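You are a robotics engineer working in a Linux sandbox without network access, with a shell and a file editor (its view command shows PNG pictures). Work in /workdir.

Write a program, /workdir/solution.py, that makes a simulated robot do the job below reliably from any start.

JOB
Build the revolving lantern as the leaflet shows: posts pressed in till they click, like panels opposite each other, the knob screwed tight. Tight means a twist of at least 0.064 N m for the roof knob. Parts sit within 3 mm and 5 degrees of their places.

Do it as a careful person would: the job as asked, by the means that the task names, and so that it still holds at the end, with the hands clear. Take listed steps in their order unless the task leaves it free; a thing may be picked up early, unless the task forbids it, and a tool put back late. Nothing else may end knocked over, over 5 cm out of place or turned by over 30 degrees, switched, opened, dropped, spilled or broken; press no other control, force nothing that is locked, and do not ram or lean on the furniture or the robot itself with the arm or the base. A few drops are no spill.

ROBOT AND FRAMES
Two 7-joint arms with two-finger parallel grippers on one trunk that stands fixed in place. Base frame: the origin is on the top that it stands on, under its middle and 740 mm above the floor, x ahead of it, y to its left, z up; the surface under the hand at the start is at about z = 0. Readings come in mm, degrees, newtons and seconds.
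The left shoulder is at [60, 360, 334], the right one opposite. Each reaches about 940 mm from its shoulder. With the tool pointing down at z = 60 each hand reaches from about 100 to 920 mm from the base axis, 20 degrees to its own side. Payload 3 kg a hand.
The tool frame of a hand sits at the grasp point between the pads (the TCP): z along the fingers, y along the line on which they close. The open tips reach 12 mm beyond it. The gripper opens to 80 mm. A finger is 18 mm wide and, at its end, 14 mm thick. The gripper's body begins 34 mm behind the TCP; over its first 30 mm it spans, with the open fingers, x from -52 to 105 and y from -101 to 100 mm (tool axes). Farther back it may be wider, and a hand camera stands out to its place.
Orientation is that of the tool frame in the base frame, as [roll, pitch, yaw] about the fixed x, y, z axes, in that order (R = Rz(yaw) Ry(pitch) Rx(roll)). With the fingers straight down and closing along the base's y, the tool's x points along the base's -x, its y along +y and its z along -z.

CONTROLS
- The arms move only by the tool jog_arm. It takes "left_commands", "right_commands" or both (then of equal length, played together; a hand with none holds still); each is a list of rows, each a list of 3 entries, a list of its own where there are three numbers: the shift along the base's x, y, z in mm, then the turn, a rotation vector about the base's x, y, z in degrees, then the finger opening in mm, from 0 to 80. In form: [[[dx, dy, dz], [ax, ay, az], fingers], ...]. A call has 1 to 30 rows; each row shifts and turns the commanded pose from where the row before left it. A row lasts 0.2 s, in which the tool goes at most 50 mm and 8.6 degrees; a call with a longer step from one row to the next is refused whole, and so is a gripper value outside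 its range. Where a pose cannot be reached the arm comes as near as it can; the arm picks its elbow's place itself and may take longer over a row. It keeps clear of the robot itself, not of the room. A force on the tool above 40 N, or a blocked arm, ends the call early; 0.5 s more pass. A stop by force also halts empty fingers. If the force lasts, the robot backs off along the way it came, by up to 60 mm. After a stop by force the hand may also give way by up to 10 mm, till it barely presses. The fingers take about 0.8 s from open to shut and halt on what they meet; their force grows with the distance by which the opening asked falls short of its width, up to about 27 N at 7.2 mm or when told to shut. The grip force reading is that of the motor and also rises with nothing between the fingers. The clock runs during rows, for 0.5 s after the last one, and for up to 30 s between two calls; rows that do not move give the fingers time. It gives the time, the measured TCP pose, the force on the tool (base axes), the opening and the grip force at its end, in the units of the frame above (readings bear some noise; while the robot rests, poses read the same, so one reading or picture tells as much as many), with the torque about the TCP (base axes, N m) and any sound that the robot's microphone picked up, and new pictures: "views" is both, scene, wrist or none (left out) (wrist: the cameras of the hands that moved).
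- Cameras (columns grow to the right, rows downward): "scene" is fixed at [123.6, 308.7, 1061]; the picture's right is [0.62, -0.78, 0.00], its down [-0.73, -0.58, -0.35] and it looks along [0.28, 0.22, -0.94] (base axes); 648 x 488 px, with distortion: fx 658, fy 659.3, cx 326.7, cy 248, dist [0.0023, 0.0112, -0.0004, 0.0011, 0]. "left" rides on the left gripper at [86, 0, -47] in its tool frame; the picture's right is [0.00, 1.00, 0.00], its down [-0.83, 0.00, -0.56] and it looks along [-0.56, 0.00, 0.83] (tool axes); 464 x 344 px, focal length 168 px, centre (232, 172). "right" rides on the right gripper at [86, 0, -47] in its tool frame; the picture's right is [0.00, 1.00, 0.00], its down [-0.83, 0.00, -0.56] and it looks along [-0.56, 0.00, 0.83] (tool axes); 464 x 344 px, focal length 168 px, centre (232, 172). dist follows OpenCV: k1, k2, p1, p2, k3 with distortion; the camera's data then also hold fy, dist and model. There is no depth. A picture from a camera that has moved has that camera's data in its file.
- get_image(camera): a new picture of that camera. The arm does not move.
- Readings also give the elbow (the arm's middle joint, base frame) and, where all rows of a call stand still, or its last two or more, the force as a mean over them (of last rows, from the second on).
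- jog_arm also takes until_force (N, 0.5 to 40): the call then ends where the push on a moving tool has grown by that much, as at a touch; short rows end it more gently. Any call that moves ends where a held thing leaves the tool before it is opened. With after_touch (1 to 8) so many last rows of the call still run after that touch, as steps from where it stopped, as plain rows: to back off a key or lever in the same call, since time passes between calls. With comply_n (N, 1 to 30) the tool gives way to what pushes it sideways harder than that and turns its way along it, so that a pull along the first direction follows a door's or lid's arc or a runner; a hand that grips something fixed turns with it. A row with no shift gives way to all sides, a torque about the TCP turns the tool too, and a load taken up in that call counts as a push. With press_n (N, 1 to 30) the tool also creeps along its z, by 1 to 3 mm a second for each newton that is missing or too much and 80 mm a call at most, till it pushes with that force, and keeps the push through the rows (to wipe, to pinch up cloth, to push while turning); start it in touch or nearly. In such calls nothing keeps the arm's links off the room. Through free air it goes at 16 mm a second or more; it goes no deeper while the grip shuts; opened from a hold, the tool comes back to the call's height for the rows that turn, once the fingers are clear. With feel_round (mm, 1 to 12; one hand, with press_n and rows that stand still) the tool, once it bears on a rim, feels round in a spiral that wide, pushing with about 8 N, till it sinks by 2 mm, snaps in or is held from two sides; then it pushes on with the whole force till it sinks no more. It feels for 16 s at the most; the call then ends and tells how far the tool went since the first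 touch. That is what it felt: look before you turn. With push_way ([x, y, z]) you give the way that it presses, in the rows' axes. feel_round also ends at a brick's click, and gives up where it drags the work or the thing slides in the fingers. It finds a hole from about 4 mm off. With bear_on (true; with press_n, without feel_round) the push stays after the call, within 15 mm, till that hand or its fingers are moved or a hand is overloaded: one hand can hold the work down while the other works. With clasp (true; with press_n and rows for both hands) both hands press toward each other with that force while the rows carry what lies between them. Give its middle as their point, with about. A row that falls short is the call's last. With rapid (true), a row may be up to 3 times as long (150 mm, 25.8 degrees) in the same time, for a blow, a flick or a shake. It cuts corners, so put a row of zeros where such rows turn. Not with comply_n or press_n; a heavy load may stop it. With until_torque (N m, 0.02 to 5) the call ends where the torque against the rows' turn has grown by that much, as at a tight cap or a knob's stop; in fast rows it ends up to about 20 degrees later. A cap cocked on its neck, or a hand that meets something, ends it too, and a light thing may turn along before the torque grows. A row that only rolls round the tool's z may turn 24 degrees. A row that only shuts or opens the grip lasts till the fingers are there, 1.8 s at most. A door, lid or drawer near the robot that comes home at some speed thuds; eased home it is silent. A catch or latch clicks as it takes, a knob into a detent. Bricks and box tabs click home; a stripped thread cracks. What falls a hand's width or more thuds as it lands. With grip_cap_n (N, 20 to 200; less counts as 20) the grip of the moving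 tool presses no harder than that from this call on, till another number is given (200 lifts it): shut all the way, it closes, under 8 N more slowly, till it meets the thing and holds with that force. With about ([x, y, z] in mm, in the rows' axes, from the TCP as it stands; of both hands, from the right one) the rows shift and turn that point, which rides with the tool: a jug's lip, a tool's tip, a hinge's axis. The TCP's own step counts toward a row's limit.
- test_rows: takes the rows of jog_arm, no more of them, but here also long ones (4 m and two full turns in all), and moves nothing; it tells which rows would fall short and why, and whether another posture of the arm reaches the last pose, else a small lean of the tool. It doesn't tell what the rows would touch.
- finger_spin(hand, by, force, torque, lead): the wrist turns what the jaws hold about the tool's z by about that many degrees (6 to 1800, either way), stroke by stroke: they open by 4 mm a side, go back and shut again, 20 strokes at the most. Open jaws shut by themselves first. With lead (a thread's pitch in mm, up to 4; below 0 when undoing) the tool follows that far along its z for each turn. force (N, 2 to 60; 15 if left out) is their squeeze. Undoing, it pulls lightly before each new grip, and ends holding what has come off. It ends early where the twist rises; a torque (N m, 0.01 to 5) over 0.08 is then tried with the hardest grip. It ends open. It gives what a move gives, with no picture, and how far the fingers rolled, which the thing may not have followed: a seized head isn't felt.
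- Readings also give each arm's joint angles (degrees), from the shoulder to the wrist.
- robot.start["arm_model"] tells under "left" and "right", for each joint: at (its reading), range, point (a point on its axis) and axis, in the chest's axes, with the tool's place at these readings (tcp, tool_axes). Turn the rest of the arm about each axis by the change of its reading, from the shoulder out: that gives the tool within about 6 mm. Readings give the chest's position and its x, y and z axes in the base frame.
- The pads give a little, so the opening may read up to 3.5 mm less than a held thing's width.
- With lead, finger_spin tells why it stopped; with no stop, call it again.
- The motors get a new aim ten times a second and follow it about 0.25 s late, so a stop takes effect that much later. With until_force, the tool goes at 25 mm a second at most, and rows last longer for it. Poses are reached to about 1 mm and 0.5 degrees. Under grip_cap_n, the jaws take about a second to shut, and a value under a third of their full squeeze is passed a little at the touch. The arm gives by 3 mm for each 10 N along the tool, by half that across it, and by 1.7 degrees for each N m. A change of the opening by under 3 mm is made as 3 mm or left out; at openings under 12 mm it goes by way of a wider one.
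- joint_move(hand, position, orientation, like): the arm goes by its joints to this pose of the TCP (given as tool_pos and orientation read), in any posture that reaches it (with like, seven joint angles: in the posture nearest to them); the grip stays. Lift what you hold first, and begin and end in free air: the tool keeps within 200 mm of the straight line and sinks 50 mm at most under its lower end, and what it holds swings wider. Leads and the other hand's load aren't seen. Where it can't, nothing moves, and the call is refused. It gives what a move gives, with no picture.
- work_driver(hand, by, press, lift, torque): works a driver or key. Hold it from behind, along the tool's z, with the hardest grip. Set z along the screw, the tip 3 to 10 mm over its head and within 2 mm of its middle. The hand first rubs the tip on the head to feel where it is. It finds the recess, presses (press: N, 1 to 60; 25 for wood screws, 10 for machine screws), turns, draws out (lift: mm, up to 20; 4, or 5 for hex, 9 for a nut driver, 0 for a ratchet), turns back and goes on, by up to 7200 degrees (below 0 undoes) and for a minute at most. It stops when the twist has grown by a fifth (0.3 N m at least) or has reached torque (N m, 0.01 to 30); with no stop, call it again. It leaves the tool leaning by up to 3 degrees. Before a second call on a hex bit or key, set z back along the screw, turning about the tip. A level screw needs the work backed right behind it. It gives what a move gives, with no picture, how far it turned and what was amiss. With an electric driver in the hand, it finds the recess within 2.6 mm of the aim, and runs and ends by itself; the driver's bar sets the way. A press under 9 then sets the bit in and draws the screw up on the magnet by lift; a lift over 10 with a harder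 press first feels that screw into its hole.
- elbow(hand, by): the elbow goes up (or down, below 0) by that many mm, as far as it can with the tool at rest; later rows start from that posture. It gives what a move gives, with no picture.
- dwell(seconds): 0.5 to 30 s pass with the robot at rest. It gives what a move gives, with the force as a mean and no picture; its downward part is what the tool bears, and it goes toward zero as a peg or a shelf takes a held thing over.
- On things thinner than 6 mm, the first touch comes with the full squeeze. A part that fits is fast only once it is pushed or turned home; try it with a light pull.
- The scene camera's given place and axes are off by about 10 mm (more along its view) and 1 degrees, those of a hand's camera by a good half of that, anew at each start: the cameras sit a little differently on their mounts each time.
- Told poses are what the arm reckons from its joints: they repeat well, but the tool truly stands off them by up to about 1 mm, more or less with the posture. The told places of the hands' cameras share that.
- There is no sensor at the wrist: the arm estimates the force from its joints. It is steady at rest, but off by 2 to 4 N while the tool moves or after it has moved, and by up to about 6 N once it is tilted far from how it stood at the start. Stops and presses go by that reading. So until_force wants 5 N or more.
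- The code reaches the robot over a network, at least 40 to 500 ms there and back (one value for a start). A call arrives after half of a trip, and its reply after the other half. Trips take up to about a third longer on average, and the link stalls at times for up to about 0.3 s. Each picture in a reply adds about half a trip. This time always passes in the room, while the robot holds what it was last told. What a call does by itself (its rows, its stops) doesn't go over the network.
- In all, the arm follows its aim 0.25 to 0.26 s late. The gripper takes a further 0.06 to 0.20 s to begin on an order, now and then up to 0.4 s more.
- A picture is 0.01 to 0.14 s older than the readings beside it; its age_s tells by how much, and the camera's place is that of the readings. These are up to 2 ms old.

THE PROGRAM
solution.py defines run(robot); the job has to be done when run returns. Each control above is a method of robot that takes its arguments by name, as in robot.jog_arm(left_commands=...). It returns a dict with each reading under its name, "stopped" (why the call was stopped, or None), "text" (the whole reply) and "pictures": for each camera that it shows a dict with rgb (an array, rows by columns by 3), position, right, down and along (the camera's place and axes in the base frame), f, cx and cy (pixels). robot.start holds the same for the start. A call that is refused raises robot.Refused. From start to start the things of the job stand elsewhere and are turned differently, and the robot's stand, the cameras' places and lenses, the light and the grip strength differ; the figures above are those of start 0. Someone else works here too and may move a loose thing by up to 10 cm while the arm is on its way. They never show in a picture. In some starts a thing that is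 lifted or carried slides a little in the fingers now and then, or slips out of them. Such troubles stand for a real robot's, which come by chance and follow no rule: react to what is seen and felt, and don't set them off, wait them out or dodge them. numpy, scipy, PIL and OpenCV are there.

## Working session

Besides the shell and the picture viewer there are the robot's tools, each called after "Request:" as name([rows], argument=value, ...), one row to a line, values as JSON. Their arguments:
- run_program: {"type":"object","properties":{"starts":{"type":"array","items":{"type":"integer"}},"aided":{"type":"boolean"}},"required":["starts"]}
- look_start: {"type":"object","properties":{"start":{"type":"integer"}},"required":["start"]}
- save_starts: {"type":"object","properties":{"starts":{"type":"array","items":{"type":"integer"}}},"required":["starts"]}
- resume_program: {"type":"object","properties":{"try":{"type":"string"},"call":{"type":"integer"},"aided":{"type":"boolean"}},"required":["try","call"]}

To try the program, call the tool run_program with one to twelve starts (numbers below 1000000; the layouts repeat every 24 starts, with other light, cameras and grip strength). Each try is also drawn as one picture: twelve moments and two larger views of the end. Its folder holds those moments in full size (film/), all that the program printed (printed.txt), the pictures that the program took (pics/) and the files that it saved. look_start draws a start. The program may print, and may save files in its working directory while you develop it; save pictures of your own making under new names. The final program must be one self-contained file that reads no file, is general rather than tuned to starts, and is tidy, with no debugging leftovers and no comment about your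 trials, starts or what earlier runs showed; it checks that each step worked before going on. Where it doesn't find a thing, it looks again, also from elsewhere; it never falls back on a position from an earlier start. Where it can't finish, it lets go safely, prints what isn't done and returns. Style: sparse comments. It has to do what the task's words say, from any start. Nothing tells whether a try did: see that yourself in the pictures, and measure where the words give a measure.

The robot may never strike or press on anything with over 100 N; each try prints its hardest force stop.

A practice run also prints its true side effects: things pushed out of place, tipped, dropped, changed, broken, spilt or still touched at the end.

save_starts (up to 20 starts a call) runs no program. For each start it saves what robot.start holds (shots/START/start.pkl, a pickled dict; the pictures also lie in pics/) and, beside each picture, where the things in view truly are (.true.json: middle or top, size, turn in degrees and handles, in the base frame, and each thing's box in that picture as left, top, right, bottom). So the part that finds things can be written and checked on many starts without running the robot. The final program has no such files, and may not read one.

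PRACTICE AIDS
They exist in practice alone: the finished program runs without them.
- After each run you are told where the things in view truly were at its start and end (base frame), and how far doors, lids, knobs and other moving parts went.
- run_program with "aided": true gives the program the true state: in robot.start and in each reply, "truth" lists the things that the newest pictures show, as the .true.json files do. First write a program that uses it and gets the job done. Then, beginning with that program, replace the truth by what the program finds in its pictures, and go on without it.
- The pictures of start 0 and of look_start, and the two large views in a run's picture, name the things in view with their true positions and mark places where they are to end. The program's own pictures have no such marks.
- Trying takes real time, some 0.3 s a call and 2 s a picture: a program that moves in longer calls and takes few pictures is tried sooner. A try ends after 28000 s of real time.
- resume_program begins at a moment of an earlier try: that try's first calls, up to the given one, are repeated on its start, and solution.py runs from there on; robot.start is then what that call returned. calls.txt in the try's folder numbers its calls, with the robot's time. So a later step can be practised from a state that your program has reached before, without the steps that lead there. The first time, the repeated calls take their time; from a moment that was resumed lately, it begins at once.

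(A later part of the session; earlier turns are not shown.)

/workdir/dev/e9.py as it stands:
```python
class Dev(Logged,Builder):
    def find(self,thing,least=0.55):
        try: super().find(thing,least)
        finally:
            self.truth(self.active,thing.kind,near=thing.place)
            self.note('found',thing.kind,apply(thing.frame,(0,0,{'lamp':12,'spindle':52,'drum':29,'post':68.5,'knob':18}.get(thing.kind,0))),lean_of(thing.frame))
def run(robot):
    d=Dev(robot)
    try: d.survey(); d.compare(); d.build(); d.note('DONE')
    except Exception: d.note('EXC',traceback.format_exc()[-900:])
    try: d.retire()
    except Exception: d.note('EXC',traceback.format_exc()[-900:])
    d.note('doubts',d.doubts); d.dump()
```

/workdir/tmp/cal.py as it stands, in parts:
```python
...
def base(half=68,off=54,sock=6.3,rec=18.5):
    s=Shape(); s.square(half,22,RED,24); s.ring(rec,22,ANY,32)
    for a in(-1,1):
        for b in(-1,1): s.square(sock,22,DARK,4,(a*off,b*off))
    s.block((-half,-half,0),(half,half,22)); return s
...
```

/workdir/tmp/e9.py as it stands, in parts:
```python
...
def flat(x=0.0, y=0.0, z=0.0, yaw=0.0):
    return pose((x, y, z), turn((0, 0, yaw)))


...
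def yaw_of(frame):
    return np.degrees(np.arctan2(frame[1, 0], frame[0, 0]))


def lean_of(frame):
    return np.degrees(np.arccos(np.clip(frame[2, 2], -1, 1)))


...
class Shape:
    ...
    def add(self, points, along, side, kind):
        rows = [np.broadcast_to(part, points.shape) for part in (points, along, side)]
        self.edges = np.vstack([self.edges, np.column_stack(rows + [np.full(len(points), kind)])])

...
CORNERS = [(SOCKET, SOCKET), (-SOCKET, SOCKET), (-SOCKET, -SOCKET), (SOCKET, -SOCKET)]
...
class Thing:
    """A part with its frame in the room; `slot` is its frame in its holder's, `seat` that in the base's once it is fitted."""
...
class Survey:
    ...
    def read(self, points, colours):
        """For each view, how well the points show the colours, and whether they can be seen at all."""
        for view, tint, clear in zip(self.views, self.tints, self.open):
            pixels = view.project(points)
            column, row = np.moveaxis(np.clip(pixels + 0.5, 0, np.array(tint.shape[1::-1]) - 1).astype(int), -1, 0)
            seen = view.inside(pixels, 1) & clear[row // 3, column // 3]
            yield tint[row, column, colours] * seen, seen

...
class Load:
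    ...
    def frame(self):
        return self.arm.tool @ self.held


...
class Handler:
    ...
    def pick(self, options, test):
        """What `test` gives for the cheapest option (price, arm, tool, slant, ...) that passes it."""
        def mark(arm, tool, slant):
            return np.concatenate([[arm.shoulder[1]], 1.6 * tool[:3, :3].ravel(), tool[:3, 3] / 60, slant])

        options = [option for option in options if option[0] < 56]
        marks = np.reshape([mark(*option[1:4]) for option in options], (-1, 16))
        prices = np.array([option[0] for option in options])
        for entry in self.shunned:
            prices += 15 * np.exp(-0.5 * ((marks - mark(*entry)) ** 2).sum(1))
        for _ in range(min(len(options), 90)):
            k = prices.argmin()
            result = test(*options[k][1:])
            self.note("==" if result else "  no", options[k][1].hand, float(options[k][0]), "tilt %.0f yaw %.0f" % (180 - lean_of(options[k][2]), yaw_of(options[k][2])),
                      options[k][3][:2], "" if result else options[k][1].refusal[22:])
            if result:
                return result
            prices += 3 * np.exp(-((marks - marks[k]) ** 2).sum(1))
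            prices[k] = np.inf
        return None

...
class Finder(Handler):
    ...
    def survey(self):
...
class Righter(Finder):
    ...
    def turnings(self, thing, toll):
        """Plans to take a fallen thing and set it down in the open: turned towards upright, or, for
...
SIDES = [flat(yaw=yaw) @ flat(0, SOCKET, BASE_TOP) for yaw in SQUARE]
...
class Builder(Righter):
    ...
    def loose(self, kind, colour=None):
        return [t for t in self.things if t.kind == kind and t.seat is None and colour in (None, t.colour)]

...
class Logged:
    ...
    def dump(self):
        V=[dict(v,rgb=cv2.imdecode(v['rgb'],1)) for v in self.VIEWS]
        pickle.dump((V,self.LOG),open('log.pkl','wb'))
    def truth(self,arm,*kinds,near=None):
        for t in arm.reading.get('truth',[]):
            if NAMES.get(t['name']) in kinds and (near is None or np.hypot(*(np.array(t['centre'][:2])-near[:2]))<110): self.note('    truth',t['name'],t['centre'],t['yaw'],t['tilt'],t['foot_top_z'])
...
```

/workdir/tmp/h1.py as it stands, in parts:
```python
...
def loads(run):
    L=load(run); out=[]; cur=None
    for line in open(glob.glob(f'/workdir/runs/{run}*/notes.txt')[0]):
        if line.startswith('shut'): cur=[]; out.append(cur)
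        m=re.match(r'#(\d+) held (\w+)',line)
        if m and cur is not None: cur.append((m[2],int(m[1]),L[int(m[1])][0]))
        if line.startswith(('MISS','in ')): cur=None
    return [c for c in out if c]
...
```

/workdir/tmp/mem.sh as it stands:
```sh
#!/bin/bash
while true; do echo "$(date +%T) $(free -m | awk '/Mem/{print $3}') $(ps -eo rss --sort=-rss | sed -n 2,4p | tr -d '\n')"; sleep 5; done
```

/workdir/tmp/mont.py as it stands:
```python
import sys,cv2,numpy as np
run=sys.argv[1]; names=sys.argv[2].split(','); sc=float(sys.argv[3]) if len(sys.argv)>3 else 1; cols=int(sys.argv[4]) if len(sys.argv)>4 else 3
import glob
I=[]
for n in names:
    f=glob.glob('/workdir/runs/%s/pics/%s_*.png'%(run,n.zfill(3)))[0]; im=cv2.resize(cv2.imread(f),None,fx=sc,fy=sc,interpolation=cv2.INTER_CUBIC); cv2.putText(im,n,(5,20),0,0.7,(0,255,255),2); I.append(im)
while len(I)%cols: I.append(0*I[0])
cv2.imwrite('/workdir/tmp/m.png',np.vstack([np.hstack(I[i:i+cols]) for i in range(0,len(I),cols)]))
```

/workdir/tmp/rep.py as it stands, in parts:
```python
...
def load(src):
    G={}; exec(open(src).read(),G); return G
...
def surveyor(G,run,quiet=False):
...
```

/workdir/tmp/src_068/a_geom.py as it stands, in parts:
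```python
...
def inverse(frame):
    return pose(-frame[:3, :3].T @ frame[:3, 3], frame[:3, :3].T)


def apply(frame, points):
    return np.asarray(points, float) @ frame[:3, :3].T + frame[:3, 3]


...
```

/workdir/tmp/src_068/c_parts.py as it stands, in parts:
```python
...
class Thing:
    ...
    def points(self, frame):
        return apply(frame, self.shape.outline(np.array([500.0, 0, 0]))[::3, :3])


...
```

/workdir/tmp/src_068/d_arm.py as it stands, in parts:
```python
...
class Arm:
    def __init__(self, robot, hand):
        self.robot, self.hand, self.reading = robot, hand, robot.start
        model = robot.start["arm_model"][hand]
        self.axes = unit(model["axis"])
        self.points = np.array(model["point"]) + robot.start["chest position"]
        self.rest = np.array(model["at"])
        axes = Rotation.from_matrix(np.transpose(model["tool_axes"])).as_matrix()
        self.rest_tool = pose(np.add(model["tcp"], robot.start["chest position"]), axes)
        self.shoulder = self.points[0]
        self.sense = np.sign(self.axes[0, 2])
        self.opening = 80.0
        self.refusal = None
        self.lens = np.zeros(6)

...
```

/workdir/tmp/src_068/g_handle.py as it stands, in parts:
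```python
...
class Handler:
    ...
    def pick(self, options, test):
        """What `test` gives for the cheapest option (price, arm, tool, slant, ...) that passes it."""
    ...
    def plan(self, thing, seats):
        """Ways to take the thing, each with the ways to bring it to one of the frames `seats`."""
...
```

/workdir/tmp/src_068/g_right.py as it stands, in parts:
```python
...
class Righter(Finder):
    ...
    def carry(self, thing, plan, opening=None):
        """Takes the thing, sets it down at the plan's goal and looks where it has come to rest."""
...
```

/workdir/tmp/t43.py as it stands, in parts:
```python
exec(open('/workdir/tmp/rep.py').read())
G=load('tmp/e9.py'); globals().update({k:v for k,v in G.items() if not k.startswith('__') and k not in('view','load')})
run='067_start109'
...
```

Request:
run_program(starts=[117,118,119,120,121,122,123,124,125,126,127,128])

```text
start 117: the program ran to its end; ended at 1399 s after 694 calls; force stops 0; side effects: none; picture: runs/068_start117/film.png
truly, at the start (base frame, mm): lantern base middle [186.0, -118.0, 11.0], turned -65.0 degrees; red lantern panel middle [386.0, 380.0, 59.0], turned -86.0 degrees; yellow lantern panel middle [466.0, 386.0, 59.0], turned -86.0 degrees; red lantern panel middle [426.0, 383.0, 59.0], turned -86.0 degrees; yellow lantern panel middle [506.0, 389.0, 59.0], turned -86.0 degrees; round lamp middle [268.0, 403.0, 12.0], turned -110.0 degrees; brass spindle middle [263.0, 254.0, 56.0], turned -81.0 degrees; picture drum middle [437.0, -153.0, 29.0], turned 96.0 degrees; top frame middle [245.0, 82.0, 6.0], turned 174.0 degrees; lantern roof middle [410.0, 83.0, 36.0], turned -96.0 degrees; grooved post middle [441.0, 283.0, 75.0], turned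 -81.0 degrees; grooved post middle [396.0, 275.0, 75.0], turned -81.0 degrees; grooved post middle [352.0, 268.0, 75.0], turned -81.0 degrees; grooved post middle [308.0, 261.0, 75.0], turned -81.0 degrees; roof knob middle [149.0, 275.0, 13.0], turned 72.0 degrees; panel holder middle [444.0, 384.0, 11.0], turned -86.0 degrees
truly, at the end (base frame, mm): lantern base middle [185.0, -118.0, 11.0], turned -65.0 degrees; red lantern panel middle [162.0, -69.0, 76.0], turned -155.0 degrees; top frame middle [185.0, -118.0, 138.0], turned 115.0 degrees; lantern roof middle [184.0, -119.0, 172.0], turned -155.0 degrees; grooved post middle [211.0, -46.0, 78.0], turned 115.0 degrees; grooved post middle [113.0, -92.0, 78.0], turned -155.0 degrees; roof knob middle [117.0, 289.0, 12.0], turned -64.0 degrees
Not finished: the knob could not be fitted: there is no way to bring the knob to its place. Still to fit: knob.

start 118: the program ran to its end; ended at 1448 s after 741 calls; force stops 0; side effects: none; picture: runs/068_start118/film.png
truly, at the start (base frame, mm): lantern base middle [199.0, -163.0, 11.0], turned -6.0 degrees; red lantern panel middle [445.0, 248.0, 59.0], turned -77.0 degrees; yellow lantern panel middle [523.0, 266.0, 59.0], turned -77.0 degrees; red lantern panel middle [484.0, 257.0, 59.0], turned -77.0 degrees; yellow lantern panel middle [562.0, 274.0, 59.0], turned -77.0 degrees; round lamp middle [294.0, 300.0, 12.0], turned -159.0 degrees; brass spindle middle [162.0, 234.0, 56.0], turned -93.0 degrees; picture drum middle [481.0, -171.0, 29.0], turned 165.0 degrees; top frame middle [179.0, 65.0, 6.0], turned -37.0 degrees; lantern roof middle [430.0, 28.0, 36.0], turned -91.0 degrees; grooved post middle [342.0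, 225.0, 75.0], turned -93.0 degrees; grooved post middle [297.0, 228.0, 75.0], turned -93.0 degrees; grooved post middle [252.0, 230.0, 75.0], turned -93.0 degrees; grooved post middle [207.0, 232.0, 75.0], turned -93.0 degrees; roof knob middle [226.0, 323.0, 13.0], turned -6.0 degrees; lantern leaflet middle [644.0, -36.0, 133.0], turned -93.0 degrees
truly, at the end (base frame, mm): lantern base middle [241.0, -132.0, 11.0], turned -6.0 degrees; yellow lantern panel middle [247.0, -78.0, 76.0], turned 174.0 degrees; top frame middle [241.0, -132.0, 138.0], turned -7.0 degrees; lantern roof middle [241.0, -132.0, 172.0], turned 83.0 degrees; grooved post middle [300.0, -84.0, 78.0], turned -96.0 degrees; grooved post middle [181.0, -180.0, 78.0], turned -96.0 degrees; grooved post middle [193.0, -73.0, 78.0], turned -96.0 degrees; roof knob middle [241.0, -132.0, 215.0], turned 150.0 degrees
The lantern is built.

start 119: the program ran to its end; ended at 1288 s after 597 calls; force stops 0; side effects: none; picture: runs/068_start119/film.png
truly, at the start (base frame, mm): lantern base middle [207.0, -102.0, 11.0], turned -148.0 degrees; red lantern panel middle [366.0, 345.0, 59.0], turned -88.0 degrees; yellow lantern panel middle [446.0, 348.0, 59.0], turned -88.0 degrees; red lantern panel middle [406.0, 347.0, 59.0], turned -88.0 degrees; yellow lantern panel middle [486.0, 349.0, 59.0], turned -88.0 degrees; round lamp middle [240.0, 413.0, 12.0], turned 122.0 degrees; brass spindle middle [333.0, 242.0, 56.0], turned -95.0 degrees; picture drum middle [422.0, -131.0, 29.0], turned 30.0 degrees; top frame middle [128.0, 109.0, 6.0], turned 174.0 degrees; lantern roof middle [456.0, 100.0, 36.0], turned 76.0 degrees; grooved post middle [513.0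, 225.0, 75.0], turned -95.0 degrees; grooved post middle [468.0, 230.0, 75.0], turned -95.0 degrees; grooved post middle [423.0, 234.0, 75.0], turned -95.0 degrees; grooved post middle [378.0, 238.0, 75.0], turned -95.0 degrees; roof knob middle [268.0, 136.0, 13.0], turned 53.0 degrees; lantern leaflet middle [650.0, -7.0, 133.0], turned -89.0 degrees
truly, at the end (base frame, mm): lantern base middle [207.0, -104.0, 11.0], turned -149.0 degrees; top frame middle [207.0, -104.0, 138.0], turned -150.0 degrees; lantern roof middle [207.0, -104.0, 172.0], turned -148.0 degrees; roof knob middle [207.0, -104.0, 215.0], turned -45.0 degrees
The lantern is built.

start 120: the program ran to its end; ended at 1222 s after 671 calls; force stops 0; side effects: none; picture: runs/068_start120/film.png
truly, at the start (base frame, mm): lantern base middle [344.0, 285.0, 11.0], turned -150.0 degrees; red lantern panel middle [450.0, 713.0, 59.0], turned -71.0 degrees; yellow lantern panel middle [526.0, 739.0, 59.0], turned -71.0 degrees; red lantern panel middle [488.0, 726.0, 59.0], turned -71.0 degrees; yellow lantern panel middle [564.0, 752.0, 59.0], turned -71.0 degrees; round lamp middle [315.0, 811.0, 12.0], turned -50.0 degrees; brass spindle middle [162.0, 666.0, 56.0], turned -85.0 degrees; picture drum middle [491.0, 307.0, 29.0], turned 103.0 degrees; top frame middle [219.0, 514.0, 6.0], turned 68.0 degrees; lantern roof middle [443.0, 513.0, 36.0], turned -94.0 degrees; grooved post middle [342.0, 680.0, 75.0], turned -85.0 degrees; grooved post middle [297.0, 677.0, 75.0], turned -85.0 degrees; grooved post middle [252.0, 673.0, 75.0], turned -85.0 degrees; grooved post middle [207.0, 669.0, 75.0], turned -85.0 degrees; roof knob middle [259.0, 748.0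, 13.0], turned 168.0 degrees; mill leaflet middle [649.0, -135.0, 133.0], turned -90.0 degrees
truly, at the end (base frame, mm): lantern base middle [421.0, 276.0, 11.0], turned -150.0 degrees; yellow lantern panel middle [374.0, 249.0, 76.0], turned -60.0 degrees; top frame middle [421.0, 276.0, 138.0], turned 29.0 degrees; lantern roof middle [421.0, 276.0, 172.0], turned 29.0 degrees; grooved post middle [401.0, 202.0, 78.0], turned 120.0 degrees; grooved post middle [348.0, 296.0, 78.0], turned -60.0 degrees; roof knob middle [421.0, 276.0, 215.0], turned -119.0 degrees
The lantern is built.

start 121: the program ran to its end; ended at 1193 s after 648 calls; force stops 0; side effects: none; picture: runs/068_start121/film.png
truly, at the start (base frame, mm): lantern base middle [326.0, -86.0, 11.0], turned -101.0 degrees; red lantern panel middle [421.0, 395.0, 59.0], turned -94.0 degrees; yellow lantern panel middle [501.0, 390.0, 59.0], turned -94.0 degrees; red lantern panel middle [461.0, 392.0, 59.0], turned -94.0 degrees; yellow lantern panel middle [541.0, 387.0, 59.0], turned -94.0 degrees; round lamp middle [300.0, 362.0, 12.0], turned 163.0 degrees; brass spindle middle [261.0, 274.0, 56.0], turned -89.0 degrees; picture drum middle [493.0, -48.0, 29.0], turned 36.0 degrees; top frame middle [139.0, 59.0, 6.0], turned 178.0 degrees; lantern roof middle [447.0, 99.0, 36.0], turned -101.0 degrees; grooved post middle [441.0, 275.0, 75.0], turned -89.0 degrees; grooved post middle [396.0, 275.0, 75.0], turned -89.0 degrees; grooved post middle [351.0, 275.0, 75.0], turned -89.0 degrees; grooved post middle [306.0, 274.0, 75.0], turned -89.0 degrees; roof knob middle [325.0, 189.0, 13.0], turned -175.0 degrees; lantern leaflet middle [651.0, 8.0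, 133.0], turned -88.0 degrees
truly, at the end (base frame, mm): lantern base middle [326.0, -86.0, 11.0], turned -101.0 degrees; red lantern panel middle [272.0, -75.0, 76.0], turned -101.0 degrees; yellow lantern panel middle [316.0, -138.0, 76.0], turned 169.0 degrees; red lantern panel middle [380.0, -95.0, 76.0], turned -101.0 degrees; yellow lantern panel middle [336.0, -32.0, 76.0], turned -11.0 degrees; round lamp middle [327.0, -86.0, 26.0], turned -67.0 degrees; brass spindle middle [327.0, -86.0, 72.0], turned -150.0 degrees; picture drum middle [328.0, -86.0, 87.0], turned 34.0 degrees; top frame middle [326.0, -86.0, 138.0], turned 79.0 degrees; lantern roof middle [326.0, -86.0, 172.0], turned -100.0 degrees; grooved post middle [369.0, -149.0, 78.0], turned 169.0 degrees; grooved post middle [389.0, -43.0, 78.0], turned 80.0 degrees; grooved post middle [263.0, -128.0, 78.0], turned 79.0 degrees; grooved post middle [283.0, -22.0, 78.0], turned -101.0 degrees; roof knob middle [326.0, -86.0, 215.0], turned 32.0 degrees
The lantern is built.

start 122: the program ran to its end; ended at 1316 s after 696 calls; force stops 0; side effects: none; picture: runs/068_start122/film.png
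truly, at the start (base frame, mm): lantern base middle [240.0, -70.0, 11.0], turned 135.0 degrees; red lantern panel middle [403.0, 442.0, 59.0], turned -102.0 degrees; yellow lantern panel middle [481.0, 425.0, 59.0], turned -102.0 degrees; red lantern panel middle [442.0, 433.0, 59.0], turned -102.0 degrees; yellow lantern panel middle [521.0, 417.0, 59.0], turned -102.0 degrees; round lamp middle [260.0, 417.0, 12.0], turned -75.0 degrees; brass spindle middle [249.0, 337.0, 56.0], turned -90.0 degrees; picture drum middle [462.0, -105.0, 29.0], turned 117.0 degrees; top frame middle [141.0, 154.0, 6.0], turned -96.0 degrees; lantern roof middle [430.0, 135.0, 36.0], turned -87.0 degrees; grooved post middle [429.0, 336.0, 75.0], turned -90.0 degrees; grooved post middle [384.0, 336.0, 75.0], turned -90.0 degrees; grooved post middle [339.0, 336.0, 75.0], turned -90.0 degrees; grooved post middle [294.0, 337.0, 75.0], turned -90.0 degrees; roof knob middle [486.0, 250.0, 13.0], turned -43.0 degrees; lantern leaflet middle [635.0, 135.0, 133.0], turned -90.0 degrees
truly, at the end (base frame, mm): lantern base middle [241.0, -70.0, 11.0], turned 135.0 degrees; red lantern panel middle [203.0, -32.0, 76.0], turned -135.0 degrees; yellow lantern panel middle [278.0, -33.0, 76.0], turned -45.0 degrees; top frame middle [241.0, -71.0, 138.0], turned -45.0 degrees; lantern roof middle [241.0, -71.0, 172.0], turned 136.0 degrees; grooved post middle [164.0, -70.0, 78.0], turned -135.0 degrees; grooved post middle [317.0, -70.0, 78.0], turned -135.0 degrees; grooved post middle [241.0, 6.0, 78.0], turned 135.0 degrees; roof knob middle [241.0, -71.0, 215.0], turned -24.0 degrees
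The lantern is built.

start 123: the program ran to its end; ended at 1356 s after 686 calls; force stops 1, the hardest at 40 N; side effects: none; picture: runs/068_start123/film.png
truly, at the start (base frame, mm): lantern base middle [241.0, -12.0, 11.0], turned -99.0 degrees; red lantern panel middle [375.0, 475.0, 59.0], turned -82.0 degrees; yellow lantern panel middle [454.0, 486.0, 59.0], turned -82.0 degrees; red lantern panel middle [415.0, 480.0, 59.0], turned -82.0 degrees; yellow lantern panel middle [494.0, 492.0, 59.0], turned -82.0 degrees; round lamp middle [162.0, 435.0, 12.0], turned -45.0 degrees; brass spindle middle [238.0, 353.0, 56.0], turned -89.0 degrees; picture drum middle [413.0, 24.0, 29.0], turned 158.0 degrees; top frame middle [210.0, 216.0, 6.0], turned 0.0 degrees; lantern roof middle [386.0, 194.0, 36.0], turned 174.0 degrees; grooved post middle [418.0, 357.0, 75.0], turned -89.0 degrees; grooved post middle [373.0, 356.0, 75.0], turned -89.0 degrees; grooved post middle [328.0, 355.0, 75.0], turned -89.0 degrees; grooved post middle [283.0, 354.0, 75.0], turned -89.0 degrees; roof knob middle [319.0, 421.0, 13.0], turned -117.0 degrees; lantern leaflet middle [629.0, 195.0, 133.0], turned -94.0 degrees
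truly, at the end (base frame, mm): lantern base middle [243.0, -12.0, 11.0], turned -98.0 degrees; red lantern panel middle [237.0, -65.0, 76.0], turned 172.0 degrees; yellow lantern panel middle [189.0, -5.0, 76.0], turned -98.0 degrees; red lantern panel middle [251.0, 41.0, 76.0], turned 172.0 degrees; yellow lantern panel middle [296.0, -19.0, 76.0], turned -98.0 degrees; brass spindle middle [243.0, -13.0, 72.0], turned -123.0 degrees; picture drum middle [243.0, -14.0, 87.0], turned -120.0 degrees; top frame middle [243.0, -12.0, 138.0], turned -98.0 degrees; lantern roof middle [243.0, -12.0, 172.0], turned 174.0 degrees; grooved post middle [183.0, -58.0, 78.0], turned 82.0 degrees; grooved post middle [197.0, 49.0, 78.0], turned 172.0 degrees; grooved post middle [290.0, -73.0, 78.0], turned 82.0 degrees; grooved post middle [304.0, 34.0, 78.0], turned -97.0 degrees; roof knob middle [243.0, -12.0, 215.0], turned 83.0 degrees
The lantern is built.

start 124: the program ran to its end; ended at 1482 s after 698 calls; force stops 0; side effects: none; picture: runs/068_start124/film.png
truly, at the start (base frame, mm): lantern base middle [228.0, -90.0, 11.0], turned 80.0 degrees; red lantern panel middle [364.0, 398.0, 59.0], turned -111.0 degrees; yellow lantern panel middle [438.0, 369.0, 59.0], turned -111.0 degrees; red lantern panel middle [401.0, 384.0, 59.0], turned -111.0 degrees; yellow lantern panel middle [475.0, 354.0, 59.0], turned -111.0 degrees; round lamp middle [157.0, 253.0, 12.0], turned 99.0 degrees; brass spindle middle [240.0, 260.0, 56.0], turned -90.0 degrees; picture drum middle [393.0, -173.0, 29.0], turned 87.0 degrees; top frame middle [202.0, 116.0, 6.0], turned 107.0 degrees; lantern roof middle [425.0, 16.0, 36.0], turned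 -165.0 degrees; grooved post middle [420.0, 260.0, 75.0], turned -90.0 degrees; grooved post middle [375.0, 260.0, 75.0], turned -90.0 degrees; grooved post middle [330.0, 260.0, 75.0], turned -90.0 degrees; grooved post middle [285.0, 260.0, 75.0], turned -90.0 degrees; roof knob middle [378.0, 186.0, 13.0], turned -149.0 degrees; lantern leaflet middle [647.0, 81.0, 133.0], turned -91.0 degrees
truly, at the end (base frame, mm): lantern base middle [228.0, -89.0, 11.0], turned 80.0 degrees; yellow lantern panel middle [175.0, -80.0, 76.0], turned -100.0 degrees; top frame middle [228.0, -90.0, 138.0], turned 169.0 degrees; lantern roof middle [228.0, -90.0, 172.0], turned -100.0 degrees; grooved post middle [291.0, -46.0, 78.0], turned -101.0 degrees; grooved post middle [165.0, -133.0, 78.0], turned 169.0 degrees; grooved post middle [184.0, -27.0, 78.0], turned -100.0 degrees; roof knob middle [228.0, -90.0, 215.0], turned 171.0 degrees
The lantern is built.

start 125: the program ran to its end; ended at 1302 s after 657 calls; force stops 0; side effects: none; picture: runs/068_start125/film.png
truly, at the start (base frame, mm): lantern base middle [214.0, -11.0, 11.0], turned -74.0 degrees; red lantern panel middle [398.0, 473.0, 59.0], turned -87.0 degrees; yellow lantern panel middle [478.0, 477.0, 59.0], turned -87.0 degrees; red lantern panel middle [438.0, 475.0, 59.0], turned -87.0 degrees; yellow lantern panel middle [518.0, 479.0, 59.0], turned -87.0 degrees; round lamp middle [165.0, 451.0, 12.0], turned -175.0 degrees; brass spindle middle [285.0, 380.0, 56.0], turned -97.0 degrees; picture drum middle [331.0, 245.0, 29.0], turned -149.0 degrees; top frame middle [190.0, 222.0, 6.0], turned -162.0 degrees; lantern roof middle [460.0, 233.0, 36.0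], turned 2.0 degrees; grooved post middle [463.0, 357.0, 75.0], turned -97.0 degrees; grooved post middle [419.0, 363.0, 75.0], turned -97.0 degrees; grooved post middle [374.0, 369.0, 75.0], turned -97.0 degrees; grooved post middle [329.0, 375.0, 75.0], turned -97.0 degrees; roof knob middle [241.0, 484.0, 13.0], turned 167.0 degrees; lantern leaflet middle [649.0, 99.0, 133.0], turned -91.0 degrees
truly, at the end (base frame, mm): lantern base middle [213.0, -12.0, 11.0], turned -74.0 degrees; red lantern panel middle [199.0, 40.0, 76.0], turned -164.0 degrees; yellow lantern panel middle [265.0, 3.0, 76.0], turned -74.0 degrees; top frame middle [214.0, -11.0, 138.0], turned -165.0 degrees; lantern roof middle [214.0, -11.0, 172.0], turned -163.0 degrees; grooved post middle [147.0, 26.0, 78.0], turned -74.0 degrees; grooved post middle [251.0, 55.0, 78.0], turned -164.0 degrees; roof knob middle [214.0, -11.0, 215.0], turned 171.0 degrees
The lantern is built.

start 126: the program ran to its end; ended at 1718 s after 876 calls; force stops 0; side effects: none; picture: runs/068_start126/film.png
truly, at the start (base frame, mm): lantern base middle [306.0, -74.0, 11.0], turned -85.0 degrees; red lantern panel middle [462.0, 373.0, 59.0], turned -86.0 degrees; yellow lantern panel middle [542.0, 378.0, 59.0], turned -86.0 degrees; red lantern panel middle [502.0, 376.0, 59.0], turned -86.0 degrees; yellow lantern panel middle [582.0, 381.0, 59.0], turned -86.0 degrees; round lamp middle [257.0, 339.0, 12.0], turned -40.0 degrees; brass spindle middle [248.0, 265.0, 56.0], turned -97.0 degrees; picture drum middle [472.0, -116.0, 29.0], turned 94.0 degrees; top frame middle [189.0, 113.0, 6.0], turned -110.0 degrees; lantern roof middle [426.0, 95.0, 36.0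], turned -90.0 degrees; grooved post middle [427.0, 244.0, 75.0], turned -97.0 degrees; grooved post middle [382.0, 249.0, 75.0], turned -97.0 degrees; grooved post middle [338.0, 254.0, 75.0], turned -97.0 degrees; grooved post middle [293.0, 259.0, 75.0], turned -97.0 degrees; roof knob middle [281.0, 429.0, 13.0], turned -29.0 degrees; lantern leaflet middle [643.0, 93.0, 133.0], turned -93.0 degrees
truly, at the end (base frame, mm): lantern base middle [306.0, -73.0, 11.0], turned -85.0 degrees; red lantern panel middle [300.0, -20.0, 76.0], turned -175.0 degrees; yellow lantern panel middle [359.0, -69.0, 76.0], turned -85.0 degrees; top frame middle [305.0, -73.0, 138.0], turned -176.0 degrees; lantern roof middle [305.0, -73.0, 172.0], turned 95.0 degrees; grooved post middle [247.0, -24.0, 78.0], turned -85.0 degrees; grooved post middle [355.0, -15.0, 78.0], turned -85.0 degrees; grooved post middle [256.0, -132.0, 78.0], turned 95.0 degrees; grooved post middle [364.0, -123.0, 78.0], turned -175.0 degrees; roof knob middle [305.0, -73.0, 215.0], turned -139.0 degrees
The lantern is built.

start 127: the program ran to its end; ended at 1626 s after 835 calls; force stops 0; side effects: none; picture: runs/068_start127/film.png
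truly, at the start (base frame, mm): lantern base middle [182.0, 47.0, 11.0], turned -151.0 degrees; red lantern panel middle [346.0, 468.0, 59.0], turned -73.0 degrees; yellow lantern panel middle [422.0, 492.0, 59.0], turned -73.0 degrees; red lantern panel middle [384.0, 480.0, 59.0], turned -73.0 degrees; yellow lantern panel middle [461.0, 503.0, 59.0], turned -73.0 degrees; round lamp middle [523.0, 404.0, 12.0], turned 99.0 degrees; brass spindle middle [240.0, 360.0, 56.0], turned -90.0 degrees; picture drum middle [380.0, -59.0, 29.0], turned -116.0 degrees; top frame middle [256.0, 245.0, 6.0], turned -93.0 degrees; lantern roof middle [423.0, 164.0, 36.0], turned 79.0 degrees; grooved post middle [420.0, 360.0, 75.0], turned -90.0 degrees; grooved post middle [375.0, 360.0, 75.0], turned -90.0 degrees; grooved post middle [330.0, 360.0, 75.0], turned -90.0 degrees; grooved post middle [285.0, 360.0, 75.0], turned -90.0 degrees; roof knob middle [161.0, 427.0, 13.0], turned 155.0 degrees; lantern leaflet middle [631.0, 136.0, 133.0], turned -93.0 degrees
truly, at the end (base frame, mm): lantern base middle [226.0, -26.0, 11.0], turned -151.0 degrees; red lantern panel middle [274.0, 0.0, 76.0], turned -61.0 degrees; top frame middle [226.0, -26.0, 138.0], turned 118.0 degrees; lantern roof middle [226.0, -26.0, 172.0], turned 29.0 degrees; grooved post middle [248.0, 47.0, 78.0], turned -151.0 degrees; grooved post middle [300.0, -47.0, 78.0], turned -61.0 degrees; roof knob middle [226.0, -26.0, 215.0], turned 2.0 degrees
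The lantern is built.

start 128: the program ran to its end; ended at 1391 s after 745 calls; force stops 0; side effects: none; picture: runs/068_start128/film.png
truly, at the start (base frame, mm): lantern base middle [292.0, 107.0, 11.0], turned 95.0 degrees; red lantern panel middle [246.0, 593.0, 59.0], turned -93.0 degrees; yellow lantern panel middle [326.0, 588.0, 59.0], turned -93.0 degrees; red lantern panel middle [286.0, 590.0, 59.0], turned -93.0 degrees; yellow lantern panel middle [366.0, 586.0, 59.0], turned -93.0 degrees; round lamp middle [199.0, 473.0, 12.0], turned 167.0 degrees; brass spindle middle [304.0, 482.0, 56.0], turned -94.0 degrees; picture drum middle [454.0, 146.0, 29.0], turned 160.0 degrees; top frame middle [245.0, 339.0, 6.0], turned 5.0 degrees; lantern roof middle [447.0, 341.0, 36.0], turned -89.0 degrees; grooved post middle [483.0, 468.0, 75.0], turned -94.0 degrees; grooved post middle [439.0, 471.0, 75.0], turned -94.0 degrees; grooved post middle [394.0, 475.0, 75.0], turned -94.0 degrees; grooved post middle [349.0, 478.0, 75.0], turned -94.0 degrees; roof knob middle [64.0, 583.0, 13.0], turned -132.0 degrees; lantern leaflet middle [635.0, 261.0, 133.0], turned -88.0 degrees
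truly, at the end (base frame, mm): lantern base middle [361.0, 120.0, 11.0], turned 95.0 degrees; yellow lantern panel middle [308.0, 114.0, 76.0], turned 95.0 degrees; red lantern panel middle [356.0, 174.0, 76.0], turned -175.0 degrees; yellow lantern panel middle [415.0, 125.0, 76.0], turned -85.0 degrees; top frame middle [360.0, 119.0, 138.0], turned 4.0 degrees; lantern roof middle [361.0, 119.0, 172.0], turned -174.0 degrees; grooved post middle [410.0, 178.0, 78.0], turned -175.0 degrees; grooved post middle [302.0, 169.0, 78.0], turned -85.0 degrees; grooved post middle [312.0, 61.0, 78.0], turned 95.0 degrees; roof knob middle [361.0, 119.0, 215.0], turned -19.0 degrees
The lantern is built.
```

```bash
cd /workdir; pkill -f tmp/mem.sh; sort -k2 -n tmp/mem.txt | tail -2; ls runs/068_start117/pics | grep png | tail -48 | tr '\n' ' '; echo; grep -v test_rows runs/068_start117/calls.txt | tail -150 | head -75 | tr '\n' ';' | sed 's/ s / /g;s/jog_arm/j/g'; echo; grep -v "test_rows\|jog_arm$" runs/068_start123/calls.txt | tail -30 | tr '\n' ';'; grep -il "force\|stop" runs/068_start123/*.txt
```

```text
04:11:20 2008 184516184360183912
04:11:15 2022 186352184516184360
416_left.png 420_left.png 426_left.png 431_left.png 432_left.png 436_left.png 441_left.png 443_left.png 445_left.png 448_left.png 463_right.png 464_right.png 473_right.png 475_right.png 476_right.png 479_right.png 495_left.png 496_left.png 504_left.png 506_left.png 507_left.png 511_left.png 516_left.png 521_left.png 526_left.png 568_left.png 569_left.png 578_left.png 582_left.png 587_left.png 602_left.png 607_left.png 612_left.png 626_left.png 632_left.png 637_left.png 651_left.png 656_left.png 662_left.png 676_left.png 681_left.png 686_left.png 701_left.png 706_left.png 711_left.png 726_left.png 731_left.png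 736_left.png 
446 951.0 j;448 952.9 j;449 956.4 j;450 959.7 j;451 961.3 j;452 963.0 j;453 965.1 j;456 968.9 j;457 970.2 j;459 974.4 j;460 976.8 j;461 979.9 j;462 981.2 j;463 983.0 j;466 989.8 j;467 991.5 elbow;468 992.8 j;471 995.9 j;472 997.2 elbow;473 998.6 j;476 1004.5 j;477 1005.9 elbow;478 1007.5 j;517 1028.4 j;518 1029.5 j;520 1031.4 j;521 1035.6 j;522 1039.5 j;523 1041.1 j;524 1044.6 j;525 1047.3 j;528 1050.2 j;529 1051.6 j;532 1054.5 j;533 1055.9 j;536 1061.8 j;537 1063.6 elbow;538 1065.1 j;540 1074.3 j;541 1080.0 j;542 1081.3 elbow;543 1082.5 j;544 1083.4 j;545 1085.9 joint_move;546 1086.9 j;549 1094.6 j;550 1096.5 j;551 1098.3 elbow;552 1099.9 j;555 1103.0 j;556 1104.2 elbow;557 1105.6 j;560 1112.6 j;561 1114.6 elbow;562 1116.2 j;564 1125.2 j;565 1131.0 j;566 1132.3 elbow;567 1133.5 j;568 1134.5 j;569 1137.0 joint_move;570 1138.0 j;573 1145.7 j;574 1147.6 j;575 1149.4 elbow;576 1151.0 j;579 1154.0 j;580 1155.3 elbow;581 1156.6 j;584 1163.3 j;585 1165.4 elbow;586 1167.0 j;588 1176.3 j;589 1182.0 j;590 1183.4 elbow;
24 53.1 s elbow;35 104.7 s elbow;49 141.1 s elbow;52 145.9 s joint_move;57 158.0 s elbow;72 222.2 s joint_move;98 236.6 s elbow;110 260.2 s elbow;125 295.5 s joint_move;132 309.1 s elbow;181 401.6 s joint_move;187 411.4 s elbow;191 415.7 s elbow;221 482.2 s joint_move;228 496.3 s elbow;325 669.0 s joint_move;332 680.9 s elbow;336 685.3 s elbow;349 710.0 s elbow;377 761.5 s elbow;436 872.6 s elbow;447 905.3 s elbow;450 910.0 s joint_move;456 923.5 s elbow;527 1046.1 s elbow;672 1318.5 s finger_spin;675 1334.5 s finger_spin;676 1334.8 s get_image;683 1351.3 s elbow;686 1356.0 s joint_move;
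```

```bash
cd /workdir && python3 tmp/mont.py 068_start117 516,521,526,568,569,578,582,587,602 1 3
```

```text
(no output)
```

View /workdir/tmp/m.png

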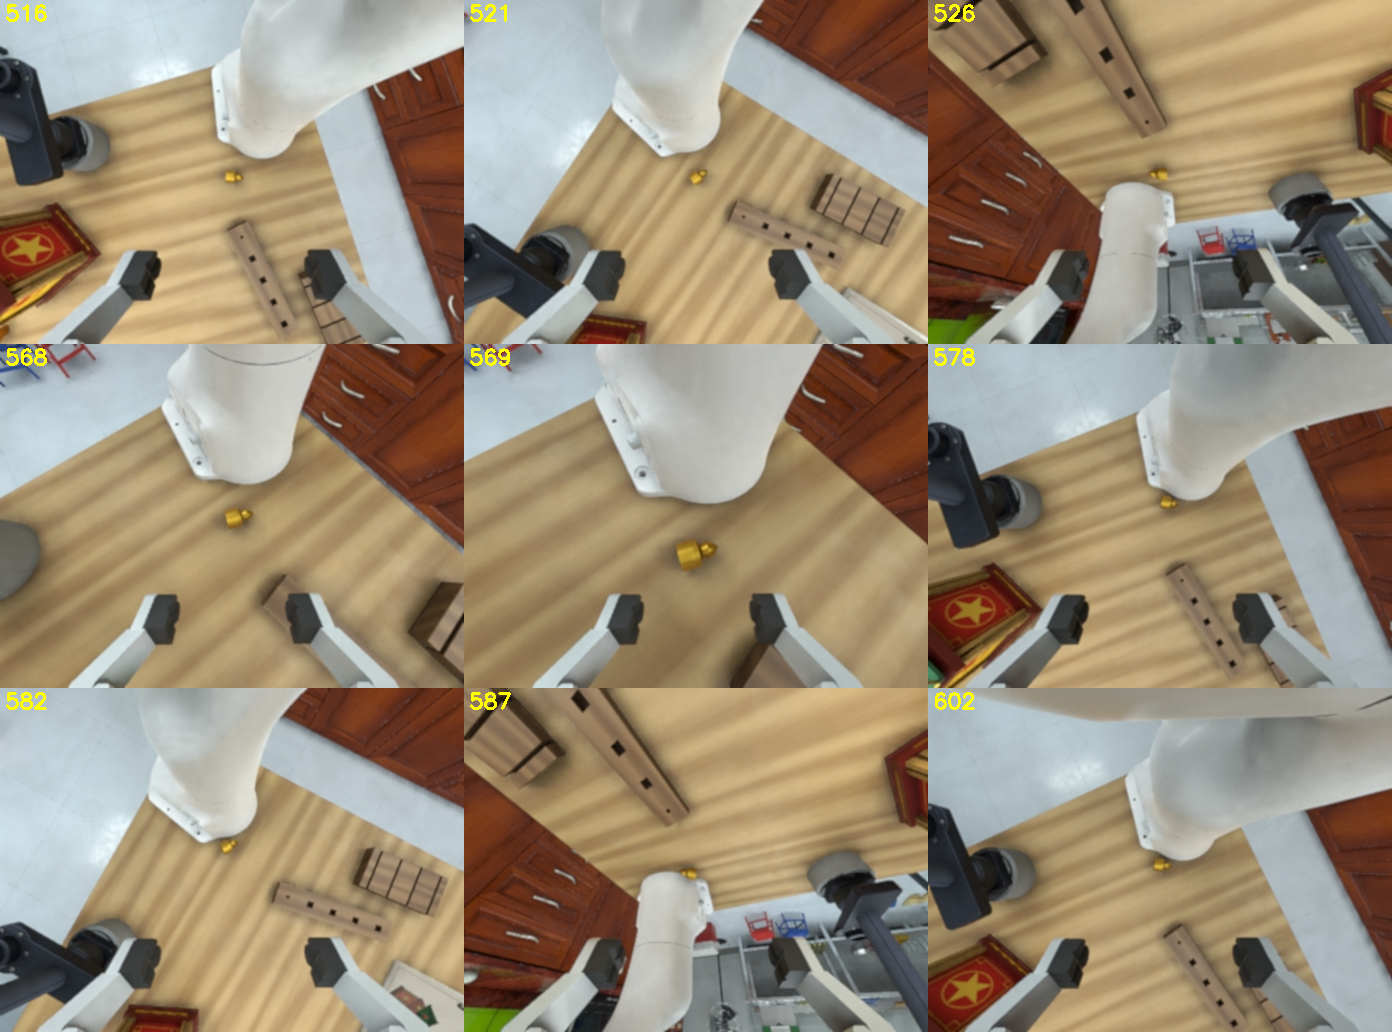

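```bash
cd /workdir && cp solution.py tmp/keep.py && ./mk e9 && cp solution.py tmp/e9.py && cp tmp/keep.py solution.py; for k in 21 45 69 93; do ls -d runs/*_start$k 2>/dev/null; done; for f in runs/*_start21/notes.txt runs/*_start45/notes.txt; do echo $f; grep -A14 -m1 "found knob" $f | sed 's/ M\[[^]]*\]//; s/  */ /g' | grep -v "  no\| no \|posture" | cut -c1-140; done 2>/dev/null | tail -40
cat > tmp/t45.py <<'E'
exec(open('/workdir/tmp/rep.py').read())
G=load('tmp/e9.py'); globals().update({k:v for k,v in G.items() if not k.startswith('__') and k not in('view','load')})
run='068_start117'; cache='tmp/s117.pkl'
d=surveyor(G,run,True)
if not os.path.exists(cache):
    d.survey(); pickle.dump(dict(T=[(t.kind,t.frame,t.colour,t.slot) for t in d.things],c=d.clutter,t=d.table,l=[a.lens for a in d.arms]),open(cache,'wb'))
S=pickle.load(open(cache,'rb'))
d.things=[Thing(k,f,c,None,s) for k,f,c,s in S['T']]; d.base=d.things[0]; d.clutter=S['c']; d.table=S['t']
for a,l in zip(d.arms,S['l']): a.lens=l
def put(t,s): t.seat=s; t.holder=None; t.frame=d.base.frame@s
for k,z in (('lamp',14),('spindle',20),('drum',58),('frame',132),('roof',136)): put(d.loose(k)[0],flat(z=z))
for c,s in zip(CORNERS,SIDES): put(d.loose('post')[0],flat(*c,9)); put(d.loose('panel')[0],s)
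t=d.loose('knob')[0]; d.active=d.arms[0]
def show(P,n=14):
    seen=set()
    for p in sorted(P,key=lambda p:p[0]):
        g=p[2]; key=(p[1].hand,round(yaw_of(g)),round(lean_of(g)))
        if key in seen or p[0]>70: continue
        seen.add(key); print('%.1f'%p[0],p[1].hand,'tilt %.0f yaw %.0f'%(180-lean_of(g),yaw_of(g)),'cross %.0f'%np.degrees(np.arcsin(abs(g[:3,1]@t.frame[:3,2]))),'goal tilt %.0f'%(180-lean_of(p[5][0])),p[3][:2].round(1))
        if len(seen)>=n: break
if len(sys.argv)>1: exec(open(sys.argv[1]).read())
else:
    print(t.frame.round(2)); show(d.turnings(t,16))
E
python3 tmp/t45.py
```

```text
runs/048_start21
runs/028_start45
runs/048_start21/notes.txt
found knob [149.27 274.55 12.77] 92.00
== left 31.04 tilt 50 yaw 142 [ 0.65 -0.62] 
== stand 50.00 [304.31 96.83 20.75] 39.55
#155 refit knob [-0.12 0.62 -0.22 2.63 -1.12 0.01] 0.88
runs/028_start45/notes.txt
found knob [149.59 273.82 12.82] 91.99
[[ -0.01  -0.91   0.41 141.48]
 [ -0.03   0.41   0.91 258.24]
 [ -1.     0.    -0.03  13.45]
 [  0.     0.     0.     1.  ]]
28.9 left tilt 46 yaw 156 cross 88 goal tilt 46 [0. 0.]
29.7 left tilt 50 yaw 81 cross 15 goal tilt 50 [ 0.6 -0.7]
30.1 left tilt 46 yaw 81 cross 15 goal tilt 46 [ 0.6 -0.7]
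30.9 left tilt 50 yaw 141 cross 75 goal tilt 50 [0. 0.]
33.2 left tilt 50 yaw 96 cross 30 goal tilt 50 [ 0.6 -0.6]
33.4 left tilt 50 yaw 156 cross 88 goal tilt 50 [ 0.7 -0.6]
33.5 left tilt 50 yaw 126 cross 60 goal tilt 50 [0. 0.]
33.6 left tilt 46 yaw 96 cross 30 goal tilt 46 [ 0.6 -0.6]
35.3 right tilt 36 yaw -174 cross 60 goal tilt 36 [0. 0.]
35.4 left tilt 36 yaw 96 cross 30 goal tilt 36 [ 0.6 -0.6]
35.8 left tilt 50 yaw 111 cross 45 goal tilt 50 [ 0.6 -0.6]
36.4 left tilt 46 yaw 171 cross 75 goal tilt 46 [ 0.7 -0.6]
36.7 left tilt 46 yaw 111 cross 45 goal tilt 46 [0. 0.]
36.9 right tilt 50 yaw 141 cross 75 goal tilt 50 [0. 0.]
```

```bash
cd /workdir && python3 - <<'E'
import pickle,base64,zlib
import numpy as np
S=pickle.load(open('tmp/s117.pkl','rb'))
blob=base64.b64encode(zlib.compress(pickle.dumps(S))).decode()
open('dev/e20.py','w').write('''import base64,zlib
S=pickle.loads(zlib.decompress(base64.b64decode("%s")))
class Dev(Logged,Builder):
    def find(self,thing,least=0.55):
        try: super().find(thing,least)
        finally:
            self.truth(self.active,thing.kind,near=thing.place)
            self.note('found',thing.kind,apply(thing.frame,(0,0,18)),lean_of(thing.frame))
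    def note(self,*w,**k):
        super().note(*w,**k)
        if w[0] in('down','shut'):
            a=k['arm']; r=self.robot.get_image(camera=a.hand)
            cv2.imwrite('%%s%%d.png'%%(w[0],len(self.TEXT)),np.asarray(r['pictures'][a.hand]['rgb'])[...,::-1])
            super().note('   ',[(t['centre'],t['yaw'],t['tilt']) for t in r.get('truth',[]) if 'knob' in t['name']])
def setup(robot):
    st=pickle.loads(zlib.decompress(base64.b64decode("%s")))
    for k in st: robot.start.setdefault(k,st[k])
    d=Dev(robot)
    d.things=[Thing(k,f,c,None,s) for k,f,c,s in S['T']]; d.base=d.things[0]; d.clutter=S['c']; d.table=S['t']
    for a,l in zip(d.arms,S['l']): a.lens=l
    def put(t,s): t.seat=s; t.holder=None; t.frame=d.base.frame@s
    for k,z in (('lamp',14),('spindle',20),('drum',58),('frame',132),('roof',136)): put(d.loose(k)[0],flat(z=z))
    for c,s in zip(CORNERS,SIDES): put(d.loose('post')[0],flat(*c,9)); put(d.loose('panel')[0],s)
    d.active=d.arms[0]; d.arms[0].opening=36.0
    return d
def run(robot):
    d=setup(robot); t=d.loose('knob')[0]
    try:
        d.find(t); plan=d.pick(d.turnings(t,16),d.feasible); grasp=plan[1]
        width = 2 * np.abs(t.points(inverse(grasp) @ t.frame)[:, 1]).max()
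        d.note('width',width,grasp[:3,3])
        d.carry(t,plan,min(width+19,80))
    except Exception: d.note('EXC',traceback.format_exc()[-500:])
    d.dump()
'''%(blob,base64.b64encode(zlib.compress(pickle.dumps({k:v for k,v in pickle.load(open('shots/21/start.pkl','rb')).items() if k in('arm_model','chest position')}))).decode()))
E
./mk e20
```

```text
(no output)
```

Request:
resume_program(try="068_start117", call=463, aided=true)

```text
start 117: the program ran to its end; ended at 1076 s after 83 calls; force stops 0; side effects: none; picture: runs/069_start117/film.png
truly, at the start (base frame, mm): lantern base middle [186.0, -118.0, 11.0], turned -65.0 degrees; red lantern panel middle [386.0, 380.0, 59.0], turned -86.0 degrees; yellow lantern panel middle [466.0, 386.0, 59.0], turned -86.0 degrees; red lantern panel middle [426.0, 383.0, 59.0], turned -86.0 degrees; yellow lantern panel middle [506.0, 389.0, 59.0], turned -86.0 degrees; round lamp middle [268.0, 403.0, 12.0], turned -110.0 degrees; brass spindle middle [263.0, 254.0, 56.0], turned -81.0 degrees; picture drum middle [437.0, -153.0, 29.0], turned 96.0 degrees; top frame middle [245.0, 82.0, 6.0], turned 174.0 degrees; lantern roof middle [410.0, 83.0, 36.0], turned -96.0 degrees; grooved post middle [441.0, 283.0, 75.0], turned -81.0 degrees; grooved post middle [396.0, 275.0, 75.0], turned -81.0 degrees; grooved post middle [352.0, 268.0, 75.0], turned -81.0 degrees; grooved post middle [308.0, 261.0, 75.0], turned -81.0 degrees; roof knob middle [149.0, 275.0, 13.0], turned 72.0 degrees; panel holder middle [444.0, 384.0, 11.0], turned -86.0 degrees
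truly, at the end (base frame, mm): lantern base middle [185.0, -118.0, 11.0], turned -65.0 degrees; red lantern panel middle [162.0, -69.0, 76.0], turned -155.0 degrees; yellow lantern panel middle [234.0, -95.0, 76.0], turned -65.0 degrees; top frame middle [185.0, -118.0, 138.0], turned 115.0 degrees; lantern roof middle [184.0, -119.0, 172.0], turned -155.0 degrees; grooved post middle [211.0, -46.0, 78.0], turned 115.0 degrees; grooved post middle [113.0, -92.0, 78.0], turned -155.0 degrees; grooved post middle [257.0, -144.0, 78.0], turned -155.0 degrees; roof knob middle [297.0, 97.0, 12.0], turned 161.0 degrees; post holder middle [352.0, 268.0, 10.0], turned 99.0 degrees; lantern leaflet middle [609.0, 38.0, 133.0], turned -90.0 degrees; panel holder middle [442.0, 384.0, 11.0], turned -85.0 degrees; bronze bush middle [305.0, -250.0, 11.0], turned -90.0 degrees; juice strainer middle [390.0, -250.0, 13.0], turned -90.0 degrees; bronze bush middle [235.0, -250.0, 11.0], turned -90.0 degrees
```

```bash
cd /workdir && cp tmp/fin_068.py solution.py; sed 's/ M\[[^]]*\]//; s/  */ /g' runs/069_start117/notes.txt | cut -c1-170 | awk '/^ no/{n++; if(n>14) next} {print}' ; ls runs/069_start117
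```

```text
posture left 50.13 [ 4. -10. 71. 135. 12. 49. -89.] [ 75. -3. 0. 135. 0. 48. -80.]
#0 search knob [[0.9, 0.8, 92.0], [0.9, 0.8, 92.0], [0.9, 0.8, 92.0], [0.9, 0.67, 0.0]] [141.66 257.72 13.43]
 truth roof knob [149.0, 275.0, 13.0] 72.00 90 [0.0, 26.0]
found knob [148.83 274.22 12.81] 92.00
posture left 45.87 [ 41. -38. -14. 169. -6. 60. -162.] [ 29. -37. 0. 169. 3. 60. -169.]
 no left 28.90 tilt 46 yaw 156 [0. 0.] hort: row 10, 11, 12, 13, 14, 15, 16 (row 10: the arm would meet the robot's body; short by 28.0 mm and 0.0 degrees; another postur
posture left 45.87 [ 41. -38. -14. 169. -6. 60. -162.] [ 29. -37. 0. 169. 3. 60. -169.]
 no left 29.52 tilt 50 yaw 81 [ 0.6 -0.67] hort: row 11, 12, 13 (row 11: the arm would meet the robot's body; short by 36.0 mm and 0.0 degrees; another posture of the arm
posture left 45.87 [ 41. -38. -14. 169. -6. 60. -162.] [ 29. -37. 0. 169. 3. 60. -169.]
 no left 30.06 tilt 46 yaw 156 [0.84 0.32] hort: row 12, 13, 14 (row 12: the arm would meet the robot's body; short by 22.0 mm and 0.0 degrees; another posture of the arm
posture left 45.87 [ 41. -38. -14. 169. -6. 60. -162.] [ 29. -37. 0. 169. 3. 60. -169.]
 no left 30.06 tilt 46 yaw 156 [-0.29 -0.85] hort: row 12, 13, 14 (row 12: the arm would meet the robot's body; short by 22.0 mm and 0.0 degrees; another posture of the a
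posture left 45.87 [ 41. -38. -14. 169. -6. 60. -162.] [ 29. -37. 0. 169. 3. 60. -169.]
 no left 29.79 tilt 46 yaw 81 [ 0.61 -0.66] hort: row 11, 12, 13 (row 11: the arm would meet the robot's body; short by 48.0 mm and 0.0 degrees; another posture of the ar
posture left 45.87 [ 41. -38. -14. 169. -6. 60. -162.] [ 29. -37. 0. 169. 3. 60. -169.]
== left 31.09 tilt 50 yaw 141 [ 0.65 -0.63] 
width 39.55 [152.82 269.81 20.65]
#1 refit knob [-0.12 0.9 -0.27 2.73 -1.19 0. ] 0.82
#2 refit knob [-0.34 0.23 -0.71 0.14 -0.06 0.06] 0.86
down [-0.91 -0.2 0.06] l t1039 [152.5 270.1 19.1] F[ 1.4 -0.6 0.5] gap 58.6/0 
 [([149.0, 275.0, 13.0], 72.0, 90)]
shut l t1042 [152.5 270.1 19.2] F[ 1.3 -0.3 0.8] gap 36.5/30 
 [([150.0, 275.0, 13.0], 72.0, 90)]
set l t1052 [304.3 96.4 20.1] F[ 1. -1.8 -2.5] gap 36.5/30 
posture left 38.62 [ 54. 23. -18. 134. 34. 74. 9.] [ 35. 22. 0. 135. 28. 70. 14.]
#3 search knob [[0.92, 0.73, 92.01], [0.92, 0.72, 92.01], [0.92, 0.72, 92.01]] [299.65 80.92 13.41]
 truth roof knob [297.0, 97.0, 12.0] 161.00 97 [-5.0, 29.0]
found knob [295.66 98.47 12.78] 92.01
calls.txt
down20.png
film
film.png
log.pkl
notes.txt
pics
printed.txt
shut22.png
solution.py
```

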